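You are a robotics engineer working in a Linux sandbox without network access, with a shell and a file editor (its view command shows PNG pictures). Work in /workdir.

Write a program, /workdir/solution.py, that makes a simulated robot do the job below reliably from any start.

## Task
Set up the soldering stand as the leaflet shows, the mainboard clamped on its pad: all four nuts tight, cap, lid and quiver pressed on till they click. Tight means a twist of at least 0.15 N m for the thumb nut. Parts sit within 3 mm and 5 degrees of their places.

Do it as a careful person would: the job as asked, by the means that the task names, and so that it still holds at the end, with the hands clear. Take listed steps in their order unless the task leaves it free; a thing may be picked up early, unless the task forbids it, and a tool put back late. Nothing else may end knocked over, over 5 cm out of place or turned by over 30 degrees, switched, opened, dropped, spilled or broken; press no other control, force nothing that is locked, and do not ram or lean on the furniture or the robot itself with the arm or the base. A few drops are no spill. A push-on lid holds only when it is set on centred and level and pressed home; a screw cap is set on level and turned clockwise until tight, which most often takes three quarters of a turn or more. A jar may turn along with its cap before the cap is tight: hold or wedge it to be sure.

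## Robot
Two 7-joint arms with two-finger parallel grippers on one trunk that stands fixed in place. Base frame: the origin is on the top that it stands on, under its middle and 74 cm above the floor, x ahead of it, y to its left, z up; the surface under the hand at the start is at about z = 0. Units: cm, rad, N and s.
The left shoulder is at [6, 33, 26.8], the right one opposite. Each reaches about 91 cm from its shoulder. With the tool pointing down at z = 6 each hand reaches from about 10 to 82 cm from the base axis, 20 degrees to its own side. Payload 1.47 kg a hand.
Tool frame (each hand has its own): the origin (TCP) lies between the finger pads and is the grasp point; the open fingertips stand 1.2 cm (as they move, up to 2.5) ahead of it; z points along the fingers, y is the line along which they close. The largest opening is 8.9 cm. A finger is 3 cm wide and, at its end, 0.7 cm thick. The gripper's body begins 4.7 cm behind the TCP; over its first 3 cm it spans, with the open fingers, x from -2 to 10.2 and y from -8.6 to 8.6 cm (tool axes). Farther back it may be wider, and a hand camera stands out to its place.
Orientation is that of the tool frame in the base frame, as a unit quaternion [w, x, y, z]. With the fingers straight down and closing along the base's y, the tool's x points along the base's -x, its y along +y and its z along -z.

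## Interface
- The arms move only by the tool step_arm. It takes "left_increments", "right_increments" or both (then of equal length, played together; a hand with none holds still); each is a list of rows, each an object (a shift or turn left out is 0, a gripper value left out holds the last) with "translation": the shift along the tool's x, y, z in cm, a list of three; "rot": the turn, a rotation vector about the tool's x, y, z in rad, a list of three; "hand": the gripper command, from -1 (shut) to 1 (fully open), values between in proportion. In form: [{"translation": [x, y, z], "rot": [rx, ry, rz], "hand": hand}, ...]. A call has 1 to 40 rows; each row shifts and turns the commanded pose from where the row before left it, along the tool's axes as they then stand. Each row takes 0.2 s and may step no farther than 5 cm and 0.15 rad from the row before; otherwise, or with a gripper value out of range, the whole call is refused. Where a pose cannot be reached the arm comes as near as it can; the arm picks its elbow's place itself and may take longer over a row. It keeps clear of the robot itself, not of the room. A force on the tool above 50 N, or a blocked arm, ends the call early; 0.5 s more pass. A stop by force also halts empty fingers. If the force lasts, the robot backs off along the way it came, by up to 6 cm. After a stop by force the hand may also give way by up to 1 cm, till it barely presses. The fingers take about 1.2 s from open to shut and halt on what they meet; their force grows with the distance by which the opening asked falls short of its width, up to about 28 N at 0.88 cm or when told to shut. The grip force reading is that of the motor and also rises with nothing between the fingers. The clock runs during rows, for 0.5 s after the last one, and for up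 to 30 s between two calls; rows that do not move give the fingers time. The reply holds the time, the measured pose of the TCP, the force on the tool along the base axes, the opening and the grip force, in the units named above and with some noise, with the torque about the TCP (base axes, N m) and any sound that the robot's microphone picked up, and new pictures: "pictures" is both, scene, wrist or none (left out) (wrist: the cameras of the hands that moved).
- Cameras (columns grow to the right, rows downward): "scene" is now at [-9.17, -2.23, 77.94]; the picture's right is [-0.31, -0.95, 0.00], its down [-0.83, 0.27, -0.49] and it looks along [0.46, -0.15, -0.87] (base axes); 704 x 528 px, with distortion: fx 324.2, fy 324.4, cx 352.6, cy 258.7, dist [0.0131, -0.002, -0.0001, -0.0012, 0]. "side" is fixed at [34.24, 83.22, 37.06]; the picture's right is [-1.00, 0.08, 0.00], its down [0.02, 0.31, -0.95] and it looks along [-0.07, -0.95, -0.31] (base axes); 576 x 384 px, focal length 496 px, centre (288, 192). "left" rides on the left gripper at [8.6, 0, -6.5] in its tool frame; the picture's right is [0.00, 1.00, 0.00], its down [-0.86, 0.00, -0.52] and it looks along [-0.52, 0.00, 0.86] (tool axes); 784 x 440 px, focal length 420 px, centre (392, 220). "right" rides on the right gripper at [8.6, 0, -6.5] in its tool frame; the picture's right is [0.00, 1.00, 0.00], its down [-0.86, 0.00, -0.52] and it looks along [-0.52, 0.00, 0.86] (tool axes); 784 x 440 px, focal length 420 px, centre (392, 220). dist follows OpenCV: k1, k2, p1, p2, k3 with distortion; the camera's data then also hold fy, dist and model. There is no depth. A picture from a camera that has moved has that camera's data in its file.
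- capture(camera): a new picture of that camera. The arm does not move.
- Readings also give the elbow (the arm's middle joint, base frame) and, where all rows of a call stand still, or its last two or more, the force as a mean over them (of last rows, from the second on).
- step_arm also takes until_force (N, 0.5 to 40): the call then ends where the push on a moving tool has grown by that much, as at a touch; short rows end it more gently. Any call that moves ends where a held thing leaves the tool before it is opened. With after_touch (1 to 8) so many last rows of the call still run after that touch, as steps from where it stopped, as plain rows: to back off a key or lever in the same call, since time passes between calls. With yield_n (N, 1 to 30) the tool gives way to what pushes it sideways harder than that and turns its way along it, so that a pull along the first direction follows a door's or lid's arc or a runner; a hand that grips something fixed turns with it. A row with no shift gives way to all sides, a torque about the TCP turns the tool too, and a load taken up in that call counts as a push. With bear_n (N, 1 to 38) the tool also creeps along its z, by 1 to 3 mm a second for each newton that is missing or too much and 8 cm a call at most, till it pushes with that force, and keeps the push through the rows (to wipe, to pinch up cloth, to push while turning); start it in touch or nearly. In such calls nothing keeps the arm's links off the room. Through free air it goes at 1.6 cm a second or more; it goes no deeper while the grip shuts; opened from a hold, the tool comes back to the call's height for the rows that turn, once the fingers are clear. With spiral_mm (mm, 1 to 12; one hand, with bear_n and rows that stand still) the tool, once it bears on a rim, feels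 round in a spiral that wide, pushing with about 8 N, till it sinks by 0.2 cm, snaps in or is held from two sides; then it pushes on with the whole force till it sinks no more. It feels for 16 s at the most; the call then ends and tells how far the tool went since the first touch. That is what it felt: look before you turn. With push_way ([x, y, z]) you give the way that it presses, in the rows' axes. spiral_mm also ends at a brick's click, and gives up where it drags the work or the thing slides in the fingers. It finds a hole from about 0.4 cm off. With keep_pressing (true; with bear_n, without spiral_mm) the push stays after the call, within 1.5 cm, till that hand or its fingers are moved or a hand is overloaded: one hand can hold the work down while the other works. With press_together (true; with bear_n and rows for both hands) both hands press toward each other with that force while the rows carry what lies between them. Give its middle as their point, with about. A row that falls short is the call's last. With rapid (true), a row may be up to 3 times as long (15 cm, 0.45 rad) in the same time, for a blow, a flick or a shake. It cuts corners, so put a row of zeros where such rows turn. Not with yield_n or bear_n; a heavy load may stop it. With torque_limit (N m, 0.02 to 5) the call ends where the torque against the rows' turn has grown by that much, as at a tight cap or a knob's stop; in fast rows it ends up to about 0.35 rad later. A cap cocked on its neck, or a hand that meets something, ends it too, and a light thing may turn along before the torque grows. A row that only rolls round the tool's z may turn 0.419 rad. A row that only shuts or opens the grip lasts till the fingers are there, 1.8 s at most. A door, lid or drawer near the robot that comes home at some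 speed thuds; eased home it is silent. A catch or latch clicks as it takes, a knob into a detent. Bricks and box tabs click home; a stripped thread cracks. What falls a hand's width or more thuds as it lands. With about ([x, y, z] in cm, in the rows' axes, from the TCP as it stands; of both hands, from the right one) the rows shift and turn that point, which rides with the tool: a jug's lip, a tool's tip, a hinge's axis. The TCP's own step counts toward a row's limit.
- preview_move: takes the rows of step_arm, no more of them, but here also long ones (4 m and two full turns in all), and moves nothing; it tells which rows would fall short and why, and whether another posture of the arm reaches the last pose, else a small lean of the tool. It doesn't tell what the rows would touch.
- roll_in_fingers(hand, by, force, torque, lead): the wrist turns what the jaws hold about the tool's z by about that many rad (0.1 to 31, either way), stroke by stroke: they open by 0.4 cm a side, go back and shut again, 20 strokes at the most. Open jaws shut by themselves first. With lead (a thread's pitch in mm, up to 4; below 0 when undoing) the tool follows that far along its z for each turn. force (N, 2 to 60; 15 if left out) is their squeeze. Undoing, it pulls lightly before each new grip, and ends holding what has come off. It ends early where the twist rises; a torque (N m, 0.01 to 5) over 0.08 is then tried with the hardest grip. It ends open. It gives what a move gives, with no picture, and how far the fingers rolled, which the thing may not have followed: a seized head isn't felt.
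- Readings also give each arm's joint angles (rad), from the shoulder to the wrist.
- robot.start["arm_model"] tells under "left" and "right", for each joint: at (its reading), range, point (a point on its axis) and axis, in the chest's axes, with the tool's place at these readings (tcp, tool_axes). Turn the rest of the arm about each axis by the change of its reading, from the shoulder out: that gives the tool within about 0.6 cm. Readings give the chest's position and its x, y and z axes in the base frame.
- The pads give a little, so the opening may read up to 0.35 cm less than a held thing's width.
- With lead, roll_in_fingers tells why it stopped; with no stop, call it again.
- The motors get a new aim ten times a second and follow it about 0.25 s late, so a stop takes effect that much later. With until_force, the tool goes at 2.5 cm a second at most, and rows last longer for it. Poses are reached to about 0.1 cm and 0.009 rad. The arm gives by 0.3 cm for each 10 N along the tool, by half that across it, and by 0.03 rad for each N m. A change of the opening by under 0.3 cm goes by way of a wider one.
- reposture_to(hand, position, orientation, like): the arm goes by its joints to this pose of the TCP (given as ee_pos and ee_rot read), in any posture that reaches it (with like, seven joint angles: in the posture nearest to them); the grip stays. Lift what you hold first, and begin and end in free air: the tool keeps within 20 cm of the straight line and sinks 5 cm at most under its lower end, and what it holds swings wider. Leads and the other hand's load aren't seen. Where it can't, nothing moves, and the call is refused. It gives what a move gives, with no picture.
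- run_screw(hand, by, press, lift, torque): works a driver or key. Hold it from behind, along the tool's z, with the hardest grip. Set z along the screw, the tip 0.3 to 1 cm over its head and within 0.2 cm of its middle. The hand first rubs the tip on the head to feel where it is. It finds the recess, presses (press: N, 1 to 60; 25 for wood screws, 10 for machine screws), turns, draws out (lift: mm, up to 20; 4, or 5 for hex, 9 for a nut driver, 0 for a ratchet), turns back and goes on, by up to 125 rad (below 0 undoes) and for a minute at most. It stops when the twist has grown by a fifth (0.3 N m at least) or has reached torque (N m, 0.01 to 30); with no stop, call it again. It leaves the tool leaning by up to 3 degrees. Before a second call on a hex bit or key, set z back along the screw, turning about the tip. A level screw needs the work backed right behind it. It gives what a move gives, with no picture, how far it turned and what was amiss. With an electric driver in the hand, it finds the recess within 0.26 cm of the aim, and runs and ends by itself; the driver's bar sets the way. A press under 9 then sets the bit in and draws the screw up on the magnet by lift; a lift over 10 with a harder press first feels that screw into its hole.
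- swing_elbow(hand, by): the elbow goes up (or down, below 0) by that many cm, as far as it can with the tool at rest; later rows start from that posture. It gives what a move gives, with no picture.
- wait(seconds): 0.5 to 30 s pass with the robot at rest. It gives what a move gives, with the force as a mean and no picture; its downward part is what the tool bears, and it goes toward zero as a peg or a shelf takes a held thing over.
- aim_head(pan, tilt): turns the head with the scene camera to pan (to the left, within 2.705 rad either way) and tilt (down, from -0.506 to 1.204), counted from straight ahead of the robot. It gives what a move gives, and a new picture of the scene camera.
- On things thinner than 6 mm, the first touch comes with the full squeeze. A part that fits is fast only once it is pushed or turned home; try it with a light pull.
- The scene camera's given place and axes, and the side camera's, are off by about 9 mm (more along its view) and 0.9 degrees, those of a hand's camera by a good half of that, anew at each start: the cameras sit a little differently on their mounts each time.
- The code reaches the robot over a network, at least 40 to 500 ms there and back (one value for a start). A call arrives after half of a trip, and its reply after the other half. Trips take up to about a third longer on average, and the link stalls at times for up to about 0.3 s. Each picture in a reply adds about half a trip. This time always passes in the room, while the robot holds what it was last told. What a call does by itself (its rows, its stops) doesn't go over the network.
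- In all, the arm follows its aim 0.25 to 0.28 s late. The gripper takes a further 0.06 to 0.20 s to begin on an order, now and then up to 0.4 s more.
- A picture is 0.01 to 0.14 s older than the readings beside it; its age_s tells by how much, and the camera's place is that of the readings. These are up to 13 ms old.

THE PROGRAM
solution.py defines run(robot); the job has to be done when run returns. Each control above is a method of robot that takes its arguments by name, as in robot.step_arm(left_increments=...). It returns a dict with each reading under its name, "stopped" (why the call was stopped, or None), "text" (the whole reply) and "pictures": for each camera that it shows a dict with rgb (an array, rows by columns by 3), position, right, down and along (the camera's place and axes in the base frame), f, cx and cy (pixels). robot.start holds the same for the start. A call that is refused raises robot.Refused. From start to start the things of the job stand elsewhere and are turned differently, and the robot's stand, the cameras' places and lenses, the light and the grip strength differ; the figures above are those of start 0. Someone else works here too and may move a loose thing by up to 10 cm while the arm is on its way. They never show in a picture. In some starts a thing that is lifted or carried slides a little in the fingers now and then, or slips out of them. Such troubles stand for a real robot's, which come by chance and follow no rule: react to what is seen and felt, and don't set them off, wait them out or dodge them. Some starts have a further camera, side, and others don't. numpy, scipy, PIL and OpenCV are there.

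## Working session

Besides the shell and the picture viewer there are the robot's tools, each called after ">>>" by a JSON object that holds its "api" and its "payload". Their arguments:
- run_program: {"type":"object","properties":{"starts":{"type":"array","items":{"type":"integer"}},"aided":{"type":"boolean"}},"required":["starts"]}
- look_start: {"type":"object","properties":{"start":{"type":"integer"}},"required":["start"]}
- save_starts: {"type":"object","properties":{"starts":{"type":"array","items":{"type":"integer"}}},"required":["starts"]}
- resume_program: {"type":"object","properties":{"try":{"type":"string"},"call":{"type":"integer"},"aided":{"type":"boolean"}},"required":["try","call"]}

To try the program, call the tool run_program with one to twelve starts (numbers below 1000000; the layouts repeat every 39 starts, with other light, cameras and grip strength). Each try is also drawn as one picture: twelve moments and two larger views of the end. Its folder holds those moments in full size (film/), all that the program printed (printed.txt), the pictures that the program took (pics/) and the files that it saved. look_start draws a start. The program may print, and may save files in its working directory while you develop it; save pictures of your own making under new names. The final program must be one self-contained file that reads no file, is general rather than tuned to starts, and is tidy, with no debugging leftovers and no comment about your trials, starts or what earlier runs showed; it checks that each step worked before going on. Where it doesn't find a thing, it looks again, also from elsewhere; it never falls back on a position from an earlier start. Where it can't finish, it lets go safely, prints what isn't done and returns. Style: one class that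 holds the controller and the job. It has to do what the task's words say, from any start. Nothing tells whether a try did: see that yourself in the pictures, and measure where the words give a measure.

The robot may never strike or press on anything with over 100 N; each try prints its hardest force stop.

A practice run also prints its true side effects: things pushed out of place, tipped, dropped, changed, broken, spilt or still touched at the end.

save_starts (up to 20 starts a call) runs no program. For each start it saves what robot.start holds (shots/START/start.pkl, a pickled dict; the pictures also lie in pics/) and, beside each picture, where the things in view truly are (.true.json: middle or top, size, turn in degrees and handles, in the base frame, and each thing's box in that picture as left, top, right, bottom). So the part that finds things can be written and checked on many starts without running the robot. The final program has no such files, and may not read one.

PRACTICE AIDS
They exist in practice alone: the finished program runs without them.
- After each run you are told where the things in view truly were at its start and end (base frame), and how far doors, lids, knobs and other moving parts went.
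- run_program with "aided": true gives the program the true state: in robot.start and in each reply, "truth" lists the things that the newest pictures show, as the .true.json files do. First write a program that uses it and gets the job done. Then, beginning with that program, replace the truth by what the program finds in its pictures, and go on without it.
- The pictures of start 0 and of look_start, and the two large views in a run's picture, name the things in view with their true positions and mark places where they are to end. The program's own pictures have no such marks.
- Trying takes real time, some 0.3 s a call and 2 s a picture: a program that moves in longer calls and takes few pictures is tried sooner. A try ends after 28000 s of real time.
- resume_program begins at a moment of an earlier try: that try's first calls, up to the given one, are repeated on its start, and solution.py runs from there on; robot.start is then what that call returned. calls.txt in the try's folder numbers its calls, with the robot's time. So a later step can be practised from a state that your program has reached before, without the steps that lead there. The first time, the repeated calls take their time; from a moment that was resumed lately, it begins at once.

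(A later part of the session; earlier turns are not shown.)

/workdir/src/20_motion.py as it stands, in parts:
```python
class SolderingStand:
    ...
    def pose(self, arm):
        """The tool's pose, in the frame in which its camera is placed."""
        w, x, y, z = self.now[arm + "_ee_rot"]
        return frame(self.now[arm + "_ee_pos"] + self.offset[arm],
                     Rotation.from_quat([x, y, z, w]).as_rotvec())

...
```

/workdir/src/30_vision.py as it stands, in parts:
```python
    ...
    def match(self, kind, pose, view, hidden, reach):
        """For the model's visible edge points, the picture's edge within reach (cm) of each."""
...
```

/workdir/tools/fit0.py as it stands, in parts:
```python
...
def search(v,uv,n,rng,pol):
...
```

```bash
cd /workdir; cat > tools/lg.py <<'E'
import sys,re,glob
run,a,b=sys.argv[1],float(sys.argv[2]),float(sys.argv[3]);only=sys.argv[4] if len(sys.argv)>4 else None;N=int(sys.argv[5]) if len(sys.argv)>5 else 70
d=sorted(glob.glob(f'/workdir/runs/*{run}'))[-1];prev=None;out=[]
for l in open(d+'/printed.txt'):
    m=re.match(r'([\d.]+) #(\d+) (.*)',l)
    if not m:
        if l.strip(): out.append(l.strip()[:200])
        continue
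    t=float(m[1]);x=m[3]
    if not a<=t<=b: continue
    if x.startswith('    ') and not x.strip().startswith(('short','pressed','rolled')) and not (only and 'FIND' in only): continue
    if x.startswith('POSTURE None'):
        q=[list(map(float,s.split(','))) for s in re.findall(r'(?:q|LIKE)\[([^\]]*)\]',x)]
        if max(abs(u-v) for u,v in zip(*q))<.45: continue
    if only and not re.search(only,x): continue
    x=re.sub(r'\s+',' ',x).replace('[ ','[').replace(' ]',']').replace('0.','.').replace(', ',',')
    x=re.sub(r'\S*\): the force on the tool changed[ a-z]*','T',x);x=re.sub(r'; the commanded pose.*','',x);x=re.sub(r' other\[.*','',x);x=x.replace('<attempt<fill<run<','').replace('step_arm ','')
    if x[:24]==prev and 'POSTURE' in x: continue
    prev=x[:24];out.append(f'{t:.0f}#{m[2]} {x[:190]}')
print('\n'.join(out[:N]));print('...',len(out)) if len(out)>N else 0
E
cat > tools/cl.sh <<'E'
#!/bin/bash
# cl.sh run a b : calls a..b of log.txt
d=$(ls -d /workdir/runs/*$1 | tail -1)
awk -v a=$2 -v b=$3 '{n=substr($1,2)+0} n>=a && n<=b' $d/log.txt | sed "s/step_arm //; s/{}//; s/'until_force': //; s/, /,/g; s/| None//; s/<[a-z_<]*//; s/(.* hand)//; s/reposture_to/RP/" | cut -c1-${4:-150}
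E
chmod +x tools/cl.sh; python3 tools/lg.py 013_start40 2841 3400 "" 45; tools/cl.sh 013_start40 343 347;  grep -m1 "found no way" runs/013_start40/log.txt | cut -c1-500
```

```text
2841#846 follow lid [-. -. -.] .0 .81
2841#846 ===== 18 quiver
2858#852 locate quiver [45.05 -26.69 .59] 0 .81
2858#852 plan quiver right direct .04 [. -. 4.72] lean 0 slants [0,0] to [36.4 -14.1 1.1] 0 
2868#855 follow quiver [-.07 .01 .] .014 .82
2875#858 hold quiver [-.02 -.01 3.88] change [-.01 -.01 .] [-. -.001 -.005] .6
2883#862 hold quiver [-.02 -.01 3.88] change [-. -. .] [-. -.001 .] .59
2883#862 follow base [-.06 -.05 .01] -.002 .4
2896#867 locate base [33.36 -1.99 .07] 0 .48
2909#871 locate base [33.37 -1.99 .06] 0 .49
2986#908 locate base [33.39 -1.93 .04] 0 .55
3000#912 locate base [33.4 -1.92 .03] 0 .55
3046#932 locate base [33.38 -1.92 .04] 0 .55
3060#936 locate base [33.39 -1.93 .06] 0 .55
3068#939 hold quiver [-.04 -.01 3.87] change [-.02 . -.01] [-. .001 -.002] .58
3068#939 follow base [-.15 .14 .] .001 .34
3081#944 locate base [33.35 -2. .05] 0 .49
3095#948 locate base [33.35 -1.99 .02] 0 .48
3165#984 locate base [33.4 -1.93 .05] 0 .54
3178#988 locate base [33.4 -1.93 .07] 0 .55
3222#1008 locate base [33.4 -1.92 .06] 0 .55
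3236#1012 locate base [33.39 -1.91 .05] 0 .55
3244#1015 hold quiver [-.04 -.01 3.87] change [-.01 . -.] [. .001 -.001] .27
3272#1027 locate quiver [45.08 -26.78 .62] 0 .78
3272#1027 plan quiver right direct .07 [. -. 4.72] lean 0 slants [0,0] to [36.4 -14.2 .9] 0 
3280#1030 follow quiver [-.06 -.01 -.] .002 .81
3287#1033 hold quiver [-.05 -. 3.81] change [-.04 -.01 .] [-. -.001 -.002] .62
3296#1037 hold quiver [-.05 -.01 3.81] change [-. -. .] [-. -.001 -.003] .61
3296#1037 follow base [-.13 .1 .02] .001 .36
3308#1042 locate base [33.35 -1.98 .03] 0 .48
3322#1046 locate base [33.35 -1.98 .06] 0 .49
3391#1082 locate base [33.38 -1.91 .08] 0 .54
#343 t809.8 l n1 grip  -> [48.52,25.55,8.48] F[0.4,0.4,-0.6] w2.75 g0.1  | 
#344 t812.4 l n7 lower {4.0} -> [48.66,25.61,5.4] F[-0.9,0.0,0.1] w2.75 g0.1  | 
#345 t815.7 l n12 lower {3.0} -> [48.8,25.59,4.05] F[-0.1,0.3,0.4] w2.75 g0.0  | 
#346 t817.6 l n1 grip  -> [48.8,25.6,4.22] F[-0.1,0.2,0.2] w0.0 g16.7 | row 1 : the held thing left the tool | 
#347 t819.5 l n1 grip  -> [48.8,25.6,4.21] F[-0.4,-1.0,0.1] w2.79 g0.1  | 
#156 t379.8 reposture_to l n0 swing<swing<assume<travel<li {} -> [25.81, 29.81, 14.02] F[-0.5, -0.4, 0.1] w1.42 g22.9 | refused: it found no way there; nothing moved | q[1.42, -0.58, -0.91, 2.65, 2.58, -0.96, -2.46] / LIKE[1.1, -0.28, -0.46, 2.47, 1.29, -0.06, -1.23] pos[51.5, 9.3, 28.6] other[0.01, -0.5, -0.0, 1.65, -0.0, 2.0, 1.58]
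```

```bash
cd /workdir && wc -l src/* && ls tools runs | head -100
```

```text
   122 src/00_head.py
   299 src/10_parts.py
   368 src/20_motion.py
   327 src/30_vision.py
   226 src/40_survey.py
   154 src/50_plan.py
   341 src/60_handle.py
    55 src/90_dev.py
  1892 total
runs:
002_start1
004_start0
005_start1
006_start1
007_start8
008_start13
008_start15
008_start20
008_start21
008_start25
008_start27
008_start28
008_start29
008_start30
008_start32
008_start7
008_start8
009_start21
010_start1
011_start0
011_start1
011_start2
011_start3
012_start1
012_start2
012_start4
012_start5
013_start40
013_start46
013_start52
013_start59
013_start60
013_start64
013_start67
013_start71

tools:
bundle.py
chk.py
cl.sh
col.py
col2.py
ed.py
f.sh
fit0.py
geo.py
lg.py
lst.py
lst2.py
m2.py
m3.py
m4.py
m5.py
m_base.py
m_base2.py
m_parts.py
m_parts_lib.py
mont.py
ortho.py
qbase.pkl
qbase2.pkl
room0.py
starts.py
stock_20.pkl
stock_28.pkl
stock_30.pkl
stock_32.pkl
t_a.py
t_bases.py
t_ik.py
t_ik2.py
t_plan.py
t_prev.py
t_q.py
t_surv.py
vis.py
z1.py
```

```bash
cd /workdir && cat src/00_head.py src/10_parts.py
```

```text
"""Set up the soldering stand as its leaflet shows.

The head camera measures the room; the hand cameras find the parts by colour
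and fit solid models to their edges.  Lengths are cm, angles rad, forces N, and
poses are 4 x 4 matrices in the robot's base frame unless said otherwise.
"""
from collections import namedtuple
from itertools import product
from types import SimpleNamespace

import cv2
import numpy as np
from scipy import ndimage
from scipy.spatial.transform import Rotation

ARMS = ("left", "right")
UP = np.array([0.0, 0.0, 1.0])


def frame(position=(0, 0, 0), turn=(0, 0, 0)):
    """Pose from a position and a rotation vector."""
    pose = np.eye(4)
    pose[:3, :3] = cv2.Rodrigues(np.array(turn, float))[0]
    pose[:3, 3] = position
    return pose


def inverse(pose):
    out = np.eye(4)
    out[:3, :3] = pose[:3, :3].T
    out[:3, 3] = -pose[:3, :3].T @ pose[:3, 3]
    return out


def carry(pose, points):
    return np.asarray(points, float) @ pose[:3, :3].T + pose[:3, 3]


def shifted(pose, shift):
    return frame(shift) @ pose


def turn_of(pose):
    return Rotation.from_matrix(pose[:3, :3]).as_rotvec()


def unit(vector):
    return vector / (np.linalg.norm(vector, axis=-1, keepdims=True) + 1e-12)


def wrap(angle):
    return (angle + np.pi) % (2 * np.pi) - np.pi


def tilt_of(pose):
    return np.arccos(np.clip(pose[2, 2], -1, 1))


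def yaw_of(pose):
    return np.arctan2(pose[1, 0] - pose[0, 1], pose[0, 0] + pose[1, 1])


def laid_flat(pose, height):
    return frame((*pose[:2, 3], height), UP * yaw_of(pose))


def spins(count):
    """So many even turns about z."""
    return np.array([frame(turn=2 * np.pi * k / count * UP) for k in range(count)])


def hand_down(position, yaw, lean=0.0):
    """Tool pose with the fingers down; a positive lean lifts the camera's side."""
    return frame(position, (0, 0, yaw)) @ frame(turn=(0, np.pi + lean, 0))


def fingertip(width):
    """How far the fingertips stand ahead of the TCP at this opening."""
    return np.sqrt(5.5 ** 2 - (width / 2 - 0.8) ** 2) - 2.98


# ---------------------------------------------------------------- the robot

OPEN = 8.88
CAMERA_LEAN = np.arctan2(0.5167, 0.8562)
CAMERA_MOUNT = (frame((8.62, 0, -6.55), (0, -CAMERA_LEAN, 0))
                @ frame(turn=(0, 0, np.pi / 2)))
REST = (0.0, -0.5, 0.0, 1.65, 0.0, 2.0)
# Families of postures: the joint that is held, and the angles of the third and the fifth.
# Those with the forearm turned over reach near the shoulder.
SWIVELS = [(2, angle, 0.0) for angle in (0.0, 0.5, -0.5, 1.0, -1.0)]
FLIPS = [(4, -1.1, 2.6), (4, 1.1, -2.6)]

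# Balls (x, y, z, radius) that cover the links.  Those of the arm are given by
# link for the upright arm, from the shoulder; those of the hand in tool axes.
LINK_BALLS = {
    2: [(0, 0, 12, 7.5), (0, 0, 21, 7.0)],
    3: [(5.25, 0, 29.3, 9.5)],
    4: [(-1, 0, 37, 7.5), (-2.5, 0, 46, 5.5), (-2.5, 0, 55, 6.0)],
    5: [(-2.5, 0, 63.6, 7.5)],
}
HAND_BALLS = np.array([
    (0, 0, -24.3, 5.5), (0, 0, -17.3, 4.5), (0, 0, -13, 4.3), (0, 0, -8.5, 3.8),
    (0, 6.3, -6, 2.4), (0, -6.3, -6, 2.4),
    (0, 3.5, -7.5, 2.5), (0, -3.5, -7.5, 2.5), (8.6, 0, -7, 2.5), (5.5, 0, -10, 2.5),
    (0, 4.5, -2.5, 1.8), (0, -4.5, -2.5, 1.8)], float)
# Capsules (from, to, radius): the foot and shoulder of each arm, and the head's column.
COLUMNS = np.array([(6, 33, 0, 6, 33, 20, 5.3), (6, 33, 24, 6, 33, 27, 7.5),
                    (6, -33, 0, 6, -33, 20, 5.3), (6, -33, 24, 6, -33, 27, 7.5),
                    (0, 0, 0, 0, 0, 8, 7.0), (0, 0, 10, -14, 0, 75, 3.5)])
# The robot keeps each arm so much farther from these than the balls need.
SELF_MARGINS = dict(left=(2.6, -1.0, 2.6, 3.0, 0.0, 0.0), right=(2.6, 3.0, 2.6, -1.0, 0.0, 0.0))
# An easel leans back by this much for each cm of its height.
EASEL_SLOPE, EASEL_HEIGHT = 0.46, 32.0

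BENCH_WIDTH = 116.0
SWEEPS = (0.0, -11.0, 9.0)
HOVER = 4.5
LIKELY, SURE = 0.4, 0.56
# A model is compared with a picture on so many cells each way, and slid across it by so many.
CELLS, SLIDE = 20, 9
FLOOR = np.stack(np.meshgrid(np.arange(-8, 100, 0.5), np.arange(-110, 110, 0.5), [0.0], indexing="ij"), -1)[:, :, 0]

# ------------------------------------------------------------- solid models

SOLID = np.dtype([("pose", float, (4, 4)), ("height", float), ("round", bool), ("half", float, 2),
                  ("hole", float, 2), ("paint", "U6"), ("skip", "U5"), ("shade", float, 2)])
NOTHING = np.zeros(0, SOLID)


def solid(x, y, bottom, top, half, hole=0.0, paint="", skip="", shade=0, pose=np.eye(4)):
    """An upright tube (half is a radius) or box (half is a pair), maybe with a hole through it.

    skip names the edges that do not show: T, B and S for top, bottom and sides,
    t and b for those of the hole.  shade is 1 where the solid is lighter than what
    is around it and -1 where it is darker; a second figure tells the same of its hole.
    """
    return np.array([(pose @ frame((x, y, bottom)), top - bottom, np.ndim(half) == 0,
                      half, hole, paint, skip, shade)], SOLID)


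def placed(solids, pose):
    out = solids.copy()
    out["pose"] = pose @ solids["pose"]
    return out


def joined(groups):
    return np.concatenate([NOTHING, *groups])


def ray_hits(solids, eye, rays, shrink=0.0):
    """How far along each ray each solid is met (solids by rays); inf for a miss."""
    turns = solids["pose"][:, :3, :3]
    start = (eye - solids["pose"][:, None, :3, 3]) @ turns
    (x, y, z), (u, v, w) = np.moveaxis(start, -1, 0), np.moveaxis(rays @ turns + 1e-9, -1, 0)
    flat = u * u + v * v
    nearest = -(x * u + y * v) / flat

    def span(half):
        a, b = half[:, :1], half[:, 1:]
        square = nearest ** 2 - (x * x + y * y - a * a) / flat
        chord = np.sign(square) * np.sqrt(np.abs(square))
        across, along = np.abs(a / u), np.abs(b / v)
        return (np.where(solids["round"][:, None], nearest - chord, np.maximum(-x / u - across, -y / v - along)),
                np.where(solids["round"][:, None], nearest + chord, np.minimum(across - x / u, along - y / v)))

    low, high = (shrink - z) / w, (solids["height"][:, None] - shrink - z) / w
    enter, leave = span(solids["half"] - shrink)
    enter, leave = np.maximum(enter, np.minimum(low, high)), np.minimum(leave, np.maximum(low, high))
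    opens, closes = span(solids["hole"] + shrink)
    enter = np.where((solids["hole"][:, :1] > 0) & (opens <= enter) & (enter < closes), closes, enter)
    return np.where((enter < leave) & (leave > 0), enter, np.inf)


def distance_to(solids, points):
    """Signed distance of each point from the nearest of the solids."""
    local = (points.reshape(-1, 3) - solids["pose"][:, None, :3, 3]) @ solids["pose"][:, :3, :3]
    x, y, z = np.abs(np.moveaxis(local, -1, 0) - np.outer(UP, solids["height"] / 2)[..., None])

    def corner(a, b):
        return np.hypot(np.maximum(a, 0), np.maximum(b, 0)) + np.minimum(np.maximum(a, b), 0)

    side = np.where(solids["round"][:, None], np.hypot(x, y) - solids["half"][:, :1],
                    corner(x - solids["half"][:, :1], y - solids["half"][:, 1:]))
    return corner(side, z - solids["height"][:, None] / 2).min(0, initial=99.0).reshape(points.shape[:-1])


def rims(solids, spacing, every=False):
    """Points on the edges of solids, each with its edge's way and its way to the darker side."""
    found = [np.zeros((0, 3, 3))]
    for one in solids:
        for half, names, darker in zip((one["half"], one["hole"]), ("TB", "tb"), one["shade"] * [1, -1]):
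            if half[0] == 0:
                continue
            if one["round"]:
                count = int(np.clip(2 * np.pi * half[0] / spacing, 12, 48))
                angles = 2 * np.pi * np.arange(count) / count
                out = np.c_[np.cos(angles), np.sin(angles), 0 * angles]
                ring = out * half[0]
            else:
                reach = 1.0 if every else 0.85
                sides = [(way, share) for way in ((1, 0), (0, 1), (-1, 0), (0, -1)) for share in
                         np.linspace(-reach, reach, int(np.clip(2 * half[abs(way[0])] / spacing, 4, 30)))]
                out = np.array([(a, b, 0) for (a, b), _ in sides], float)
                ring = np.array([(a - b * s, b + a * s, 0) for (a, b), s in sides]) * [*half, 0]
            for name, level in zip(names, (one["height"], 0)):
                if every or name not in one["skip"]:
                    rows = np.stack([ring + level * UP, np.cross(UP, out), out * darker], 1)
                    found.append(carry_edges(one["pose"], rows))
    return np.concatenate(found)


def flanks(solids, eye, spacing):
    """As rims, for the upright edges and the outlines of tubes as seen from the eye."""
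    found = [np.zeros((0, 3, 3))]
    for one in solids:
        if "S" in one["skip"] or one["height"] < 0.8:
            continue
        x, y, _ = carry(inverse(one["pose"]), eye)
        if one["round"]:
            angles = np.arctan2(y, x) + np.arccos(min(1.0, one["half"][0] / np.hypot(x, y))) * np.array([-1, 1])
            feet = np.c_[np.cos(angles), np.sin(angles), 0 * angles] * one["half"][0]
        else:
            feet = np.array([(1, 1, 0), (-1, 1, 0), (-1, -1, 0), (1, -1, 0)]) * [*one["half"], 0]
        levels = one["height"] * np.linspace(0.12, 0.88, int(np.clip(one["height"] / spacing, 3, 30)))
        rows = np.zeros((len(levels), len(feet), 3, 3))
        rows[:, :, 0] = feet + levels[:, None, None] * UP
        rows[:, :, 1], rows[:, :, 2] = UP, unit(feet) * one["shade"][0] * one["round"]
        found.append(carry_edges(one["pose"], rows.reshape(-1, 3, 3)))
    return np.concatenate(found)


def outline_of(corners, level, spacing):
    """As rims, for a dark flat shape whose corners are given clockwise."""
    corners = np.c_[corners, np.full(len(corners), level)]
    found = []
    for start, end in zip(corners, np.roll(corners, -1, axis=0)):
        count, way = int(np.linalg.norm(end - start) / spacing) + 1, unit(end - start)
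        found += [(start + (k + 0.5) / count * (end - start), way, np.cross(way, UP)) for k in range(count)]
    return np.array(found)


def carry_edges(pose, edges):
    out = edges @ pose[:3, :3].T
    out[:, 0] += pose[:3, 3]
    return out


def fingers(width, margin=0.0):
    """The fingers at an opening, in tool axes."""
    tip = fingertip(width)
    return joined(solid(0, side * (width + thick) / 2, -5.0, end + margin, (1.5 + margin, thick / 2 + margin))
                  for side in (-1, 1) for thick, end in ((0.7, tip), (1.3, tip - 2.2)))


def hand_points(width):
    """Points on the fingers' ends and on the underside of the gripper's body, in tool axes."""
    tip = fingertip(width)
    ends = [(x, side * (width / 2 + out), tip - back) for x in np.linspace(-1.5, 1.5, 7) for side in (-1, 1)
            for back, thick in ((0, 0.7), (1.1, 0.7), (2.2, 1.25), (4.0, 1.4)) for out in (0, thick)]
    body = [(x, y, -4.7) for x in (-2, 0, 2) for y in np.linspace(-1, 1, 9) * (4.5 + width / 2.2)]
    body += [(x, y, -4.7) for x in (4, 6, 8, 10.2) for y in (-2.5, 0, 2.5)]
    body += [(x, y, z) for x in (-4.3, 4.3) for y in (-2, 0, 2) for z in (-11, -14)]
    return np.array(ends + body, float)


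# ---------------------------------------------------------------- the things

# A colour is told by its logarithms, counted from the mat's: red and blue against
# green, cool (blue against red), light, and glint (light against its surroundings).
SOFTNESS = dict(red=0.06, blue=0.06, cool=0.04, light=0.2, glint=0.2)
PAINTS = {
    "mat": [dict(red=(-0.1, 0.09), blue=(-0.12, 0.1), light=(-0.8, 0.5))],
    "white": [dict(red=(0.11, 0.36), blue=(-0.05, 0.24), light=(0.25, 9))],
    "slate": [dict(red=(0.07, 0.3), blue=(0.08, 0.35), cool=(-0.05, 0.2), light=(-0.8, 0.5))],
    "grey": [dict(red=(0.09, 0.26), cool=(-0.1, 0.1), light=(-0.25, 0.5))],
    "black": [dict(red=(-0.1, 0.45), blue=(-0.22, 0.3), light=(-9, -0.7)),
              dict(red=(0.1, 0.3), blue=(0.06, 0.25), light=(-9, -0.25))],
    "board": [dict(red=(-2, 0.6), blue=(0.08, 2), cool=(-0.09, 2), light=(-9, 0.4)), dict(light=(-9, -0.4))],
    "red": [dict(red=(0.7, 9), blue=(-0.5, 0.3))],
    "orange": [dict(red=(0.38, 9), blue=(-9, -0.08))],
    "gold": [dict(red=(0.25, 0.7), blue=(-9, -0.22)), dict(red=(0.11, 0.4), blue=(-9, 0.16), light=(0.45, 9), glint=(0.55, 9))],
    "yellow": [dict(red=(0.12, 0.43), blue=(-9, -0.55), light=(-0.4, 9))],
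    "blue": [dict(red=(-9, 0.12), blue=(0.35, 9))],
    "green": [dict(red=(-9, -0.22), blue=(-9, -0.1))],
}
BASE_TOP, TRAY_TOP = 1.0, 0.5
STUDS = [(-1.5 + x, y) for x in (-2.8, 2.8) for y in (-4.0, 4.0)]
STUD_TOP = 3.25
SPINDLE, TIN_WELL, POT_WELL = (-11.035, 3.248), (-11.0, -3.8), (6.8, 3.4)
WIPER_WELL, QUIVER_WELL = (7.0, -4.0), (12.2, 3.0)
QUIVER_TUBE = frame((0, 0.59, 1.65), (np.radians(25), 0, 0))


Grip = namedtuple("Grip", "width height reaches spin leans offsets",
                  defaults=(0.0, (0, 10, -10, 20, -20, 30), (0.0, 0.7, -0.7)))
Grip.__doc__ = """How a part is held: across a width, at a height on its axis, the fingertips reaching so far
past that point; the fingers' turn about the axis, leans (degrees) and sideways offsets to choose from."""


def kind(name, solids, area, fold=0, count=1, tips=(0,), lies=0.25, grips=(), reversible=False, rack=(), drawn=()):
    """A kind of thing, made of solids in its own frame; the first bears the paint it is found by.

    area is that of this paint from above, fold how often the thing looks the same in a
    turn about its z (0 if round), tips are the ways it may have tipped over (degrees
    about x, or about x and y), and lies is the height of the tray or rack it lies on.
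    """
    solids = joined(solids)
    hull = rims(solids, 0.4, every=True)[:, 0]
    middle = carry(solids["pose"][0], UP * solids["height"][0] / 2)
    size = np.linalg.norm(hull - middle, axis=1).max()
    spacing = np.clip(size / 12, 0.12, 0.55)
    rests = []
    for tip in tips:
        tipped = frame(turn=np.radians(np.r_[tip, 0, 0][:3]))
        step = 10 if fold or size > 5 else 360 if abs(tipped[2, 2]) > 0.99 else 24
        for yaw in np.radians(np.arange(0, 360 / max(fold, 1), step)):
            rest = frame(turn=yaw * UP) @ tipped
            rests.append(shifted(rest, -UP * carry(rest, hull)[:, 2].min()))
    bulky = [one for k, one in enumerate(solids) if k == 0 or (one["height"] > 0.3 and one["half"].min() > 0.5)]
    cores = np.array([carry(one["pose"], spins(8)[:, :3, 0] * [*np.maximum(0.6 * one["half"], (one["half"] + one["hole"]) / 2), 0]
                            + UP * one["height"] / 2) for one in bulky])
    same = spins(fold or 24)
    if reversible:
        same = np.concatenate([same, same @ frame(UP * hull[:, 2].max(), (np.pi, 0, 0))])
    return SimpleNamespace(name=name, solids=solids, area=area, fold=fold, count=count, lies=lies, grips=grips,
                           reversible=reversible, rack=joined(rack), hull=hull, cores=cores, middle=middle, size=size,
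                           spacing=spacing, rests=rests, same=same, rims=np.concatenate([rims(solids, spacing), *drawn]),
                           paints=[paint for paint in dict.fromkeys(solids["paint"]) if paint])


def wall(place, height, half, thick):
    return solid(*place, BASE_TOP, BASE_TOP + height, half, np.subtract(half, thick), "slate", "BbS", 1)


BASE = kind("base", [
    solid(0, 0, 0, BASE_TOP, (14.5, 7), paint="slate", skip="S"),
    wall((-1.5, 0), 0.25, (4.45, 3.15), 0.15), wall(TIN_WELL, 0.5, 2.3, 0.23), wall(POT_WELL, 0.5, 2.8, 0.345),
    wall(WIPER_WELL, 0.48, (2.46, 1.865), 0.165), wall(QUIVER_WELL, 0.57, (1.7, 1.7), 0.235),
    solid(*SPINDLE, BASE_TOP, 4.0, 0.83, skip="B", shade=1), solid(*SPINDLE, 4.0, 4.7, 0.43, skip="B", shade=1),
    *[solid(*stud, BASE_TOP, STUD_TOP, 0.3, skip="BT", shade=1) for stud in STUDS]], area=410, fold=1, lies=0.0)
TRAYS = [kind("tray", [solid(0, 0, 0, TRAY_TOP, (14, half), paint="white", skip="BS", shade=1)],
              area=500, fold=2, count=2, lies=0.0) for half in (9.5, 10.0)]
PAD = kind("pad", [
    solid(0, 0, 0, 0.73, (4.19, 2.9), paint="red", skip="S"),
    *[solid(x, 0, 0.73, 0.98, (0.255, 1.96), paint="red", skip="TBS") for x in (-3.52, 3.52)],
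    *[solid(x, y, 0.73, 0.98, (0.85, 0.19), paint="red", skip="TBS") for x in (-2.31, 2.31) for y in (-2.6, 2.6)]],
    area=50, fold=2, grips=[Grip(5.8, 0.6, (0.3, 0.15))])
BOARD_EDGE = [(-3.06, 2.07), (2.8, 1.97), (2.79, 2.23), (3.14, 2.23), (2.89, -1.64), (2.46, -1.8), (2.4, -2.13),
              (-1.0, -2.09), (-1.11, -1.37), (-1.68, -1.37), (-1.72, -1.85), (-2.64, -1.83), (-2.72, -1.42),
              (-3.12, -1.37), (-3.1, -0.92), (-2.96, -0.85)]
BOARD = kind("mainboard", [
    solid(0, 0, -0.22, -0.12, (2.95, 2.0), paint="board", skip="TBS"),
    solid(-0.136, -0.66, -0.12, -0.118, (0.376, 0.376), skip="BS", shade=1),
    solid(-0.6, 0.71, -0.12, 0.03, (0.556, 0.565), skip="BS"), solid(-1.92, 0.58, -0.12, 0.035, (0.655, 0.765), skip="BS"),
    solid(1.1, -1.74, -0.12, 0.21, (0.35, 0.575), skip="BS"), solid(0.79, 1.73, -0.12, 0.175, (0.6, 0.235), skip="BS")],
    area=24, fold=1, lies=1.3, grips=[Grip(4.3, -0.15, (0.5, 0.35, -0.02), spin, (0, 10, -10, 20, -20, 30, -30, 40), (0.0, 0.7, -0.7, 1.2, -1.2))
                                     for spin in (0, np.pi)],
    rack=[solid(0, 0, -1.0, -0.22, (2.0, 1.2))], drawn=[outline_of(BOARD_EDGE, -0.12, 0.25)])
BAR = kind("bar", [
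    solid(0, 0, 0, 0.5, (0.68, 5.0), paint="grey", skip="S"),
    *[solid(0, y, 0.48, 0.5, 0.38, skip="BS", shade=-1) for y in (-4, 4)]],
    area=14, fold=2, count=2, lies=1.3, reversible=True, grips=[Grip(1.36, 0.25, (0.45, 0.15), np.pi / 2)],
    rack=[solid(0, y, -0.8, 0, (3.5, 0.4)) for y in (-2.1, 2.1)])
SPACER = kind("spacer", [solid(0, 0, 0, 1.045, 0.695, 0.355, "black", "b", (0, 1))],
              area=1.8, count=4, tips=(0, 90), reversible=True, grips=[Grip(1.4, 0.6, (0.35, 0.15), offsets=(0.0, 0.9, -0.9))])
NUT = kind("nut", [
    solid(0, 0, 0.4, 1.3, 1.08, 0.31, "gold", "b", (0, 1)), solid(0, 0, 0, 0.4, 0.65, 0.31, "gold", "Tt")],
    area=3.8, count=4, tips=(0, 40, 90, 180), grips=[Grip(2.16, 0.85, (0.55, 0.25), 0.0, (0,), (0.0,))])
TIN = kind("tin", [
    solid(0, 0, 1.0, 1.69, 1.87, paint="orange"), solid(0, 0, 0, 1.0, 1.81, paint="orange", skip="T"),
    solid(0, 0, 1.68, 1.692, 1.61, 0, "white", "BS", 1)], area=12, tips=(0, 90), grips=[Grip(3.74, 1.3, (0.6, 0.4))])
REEL = kind("reel", [
    solid(0, 0, 2.53, 2.68, 2.62, 0.96, "blue", "bB"), solid(0, 0, 0, 0.15, 2.62, 0.96, "blue", "tbT"),
    solid(0, 0, 0.15, 2.53, 2.27, 0.96, skip="TBtb")],
    area=22, tips=(0, 90), reversible=True, grips=[Grip(5.24, 1.6, (1.2, 0.7, 0.2))])
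CAP = kind("cap", [solid(0, 0, 0, 1.19, 1.28, paint="black")],
           area=5.8, tips=(0, 90), grips=[Grip(2.56, 0.7, (0.45, 0.2))])
WIPER = kind("wiper", [solid(0, 0, 0, 1.3, (2.18, 1.585), paint="yellow")], area=15.5, fold=2,
             grips=[Grip(3.2, 1.0, (0.35, 0.25)), Grip(4.4, 1.0, (0.35, 0.25), np.pi / 2)])
POT = kind("pot", [
    solid(0, 0, 1.9, 2.2, 1.9, paint="gold", skip="TBS"), solid(0, 0, 0, 2.1, 2.39, 1.93, skip="tb"),
    solid(0, 0, 2.1, 2.8, 2.16, 1.93, skip="Bb")], area=10, grips=[Grip(4.8, 1.5, (0.7, 0.4))])
LID = kind("lid", [
    solid(0, 0, 0, 1.0, 2.495, 2.2, "black", "tb"), solid(0, 0, 0.7, 0.75, 2.3, 1.3, "black", "TBSb"),
    solid(0, 0, 0.75, 1.0, 2.3, 1.53, "black", "TBSb")], area=19, tips=(0, 180), grips=[Grip(4.99, 0.6, (0.4, 0.2))])
QUIVER = kind("quiver", [
    solid(0, 0, 0, 1.74, (1.375, 1.375), paint="black"), solid(0, 0, -0.4, 5.6, 0.95, 0.57, skip="Bb", pose=QUIVER_TUBE)],
    area=4, fold=1, tips=(0, 79, -90, (0, 90), (0, -90)),
    grips=[Grip(1.9, 3.3, (1.1, 0.6), spin) for spin in (-np.pi / 2, np.pi / 2)]
    + [Grip(2.75, 1.3, (0.5, 0.3), spin) for spin in (0, np.pi)])
IRON = kind("iron", [
    solid(0, 0, 5.2, 16.6, 0.755, paint="green", skip="T"), solid(0, 0, 16.6, 17.2, 0.6, paint="green", skip="BS"),
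    solid(0, 0, 0.9, 5.2, 0.19, skip="TB"), solid(0, 0, 0, 0.9, 0.08, skip="TBS")], area=18, tips=(90,), lies=1.35,
    grips=[Grip(1.5, 11.4, (0.6, 0.3, 0.1), 0.0, (-35, -42, -50, -60, -75, -90, 60, 75), (0.0,))],
    rack=[solid(0, 0, z - 0.5, z + 0.5, 1.4) for z in (8.05, 14.8)])
# The order in which they are looked for: what is found hides its own pixels from the later ones.
KINDS = [BASE, TRAYS[0], PAD, REEL, WIPER, IRON, TIN, POT, BOARD, BAR, LID, CAP, NUT, SPACER, QUIVER]

Seat = namedtuple("Seat", "kind pose entry drop fix", defaults=(0.0, None))
Seat.__doc__ = """A part's place on the base: how far above it the part begins to go in, from how far
above it may be let go, and what fastens it."""
# A nut runs down its stud by so many rad, at this pitch (mm), and is tightened to this torque (N m).
NUT_RUN, NUT_PITCH, NUT_TORQUE = 38.0, 1.0, 0.25
QUIVER_SEAT = frame((*QUIVER_WELL, BASE_TOP))
SEATS = [
    Seat(PAD, frame((-1.5, 0, BASE_TOP)), 0.25, 0.05),
    Seat(BOARD, frame((-1.5, 0, 1.97)), 0.75, 0.75),
    *[Seat(SPACER, frame((*stud, BASE_TOP)), STUD_TOP - BASE_TOP, 0.9) for stud in STUDS],
    *[Seat(BAR, frame((x, 0, 2.05)), STUD_TOP - 2.05, 0.5) for x, _ in STUDS[::2]],
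    *[Seat(NUT, frame((*stud, 2.55)), STUD_TOP - 2.55, fix="screw") for stud in STUDS],
    Seat(TIN, frame((*TIN_WELL, BASE_TOP)), 0.48),
    Seat(REEL, frame((*SPINDLE, BASE_TOP)), 3.7),
    Seat(CAP, frame((*SPINDLE, 4.06)), 0.65, fix="click"),
    Seat(WIPER, frame((*WIPER_WELL, BASE_TOP)), 0.46),
    Seat(POT, frame((*POT_WELL, BASE_TOP)), 0.5),
    Seat(LID, frame((*POT_WELL, 3.21)), 0.6, fix="click"),
    Seat(QUIVER, QUIVER_SEAT, 0.6, fix="click"),
    Seat(IRON, QUIVER_SEAT @ QUIVER_TUBE @ frame((0, 0, 0.25)), 5.35, 0.3),
]
```

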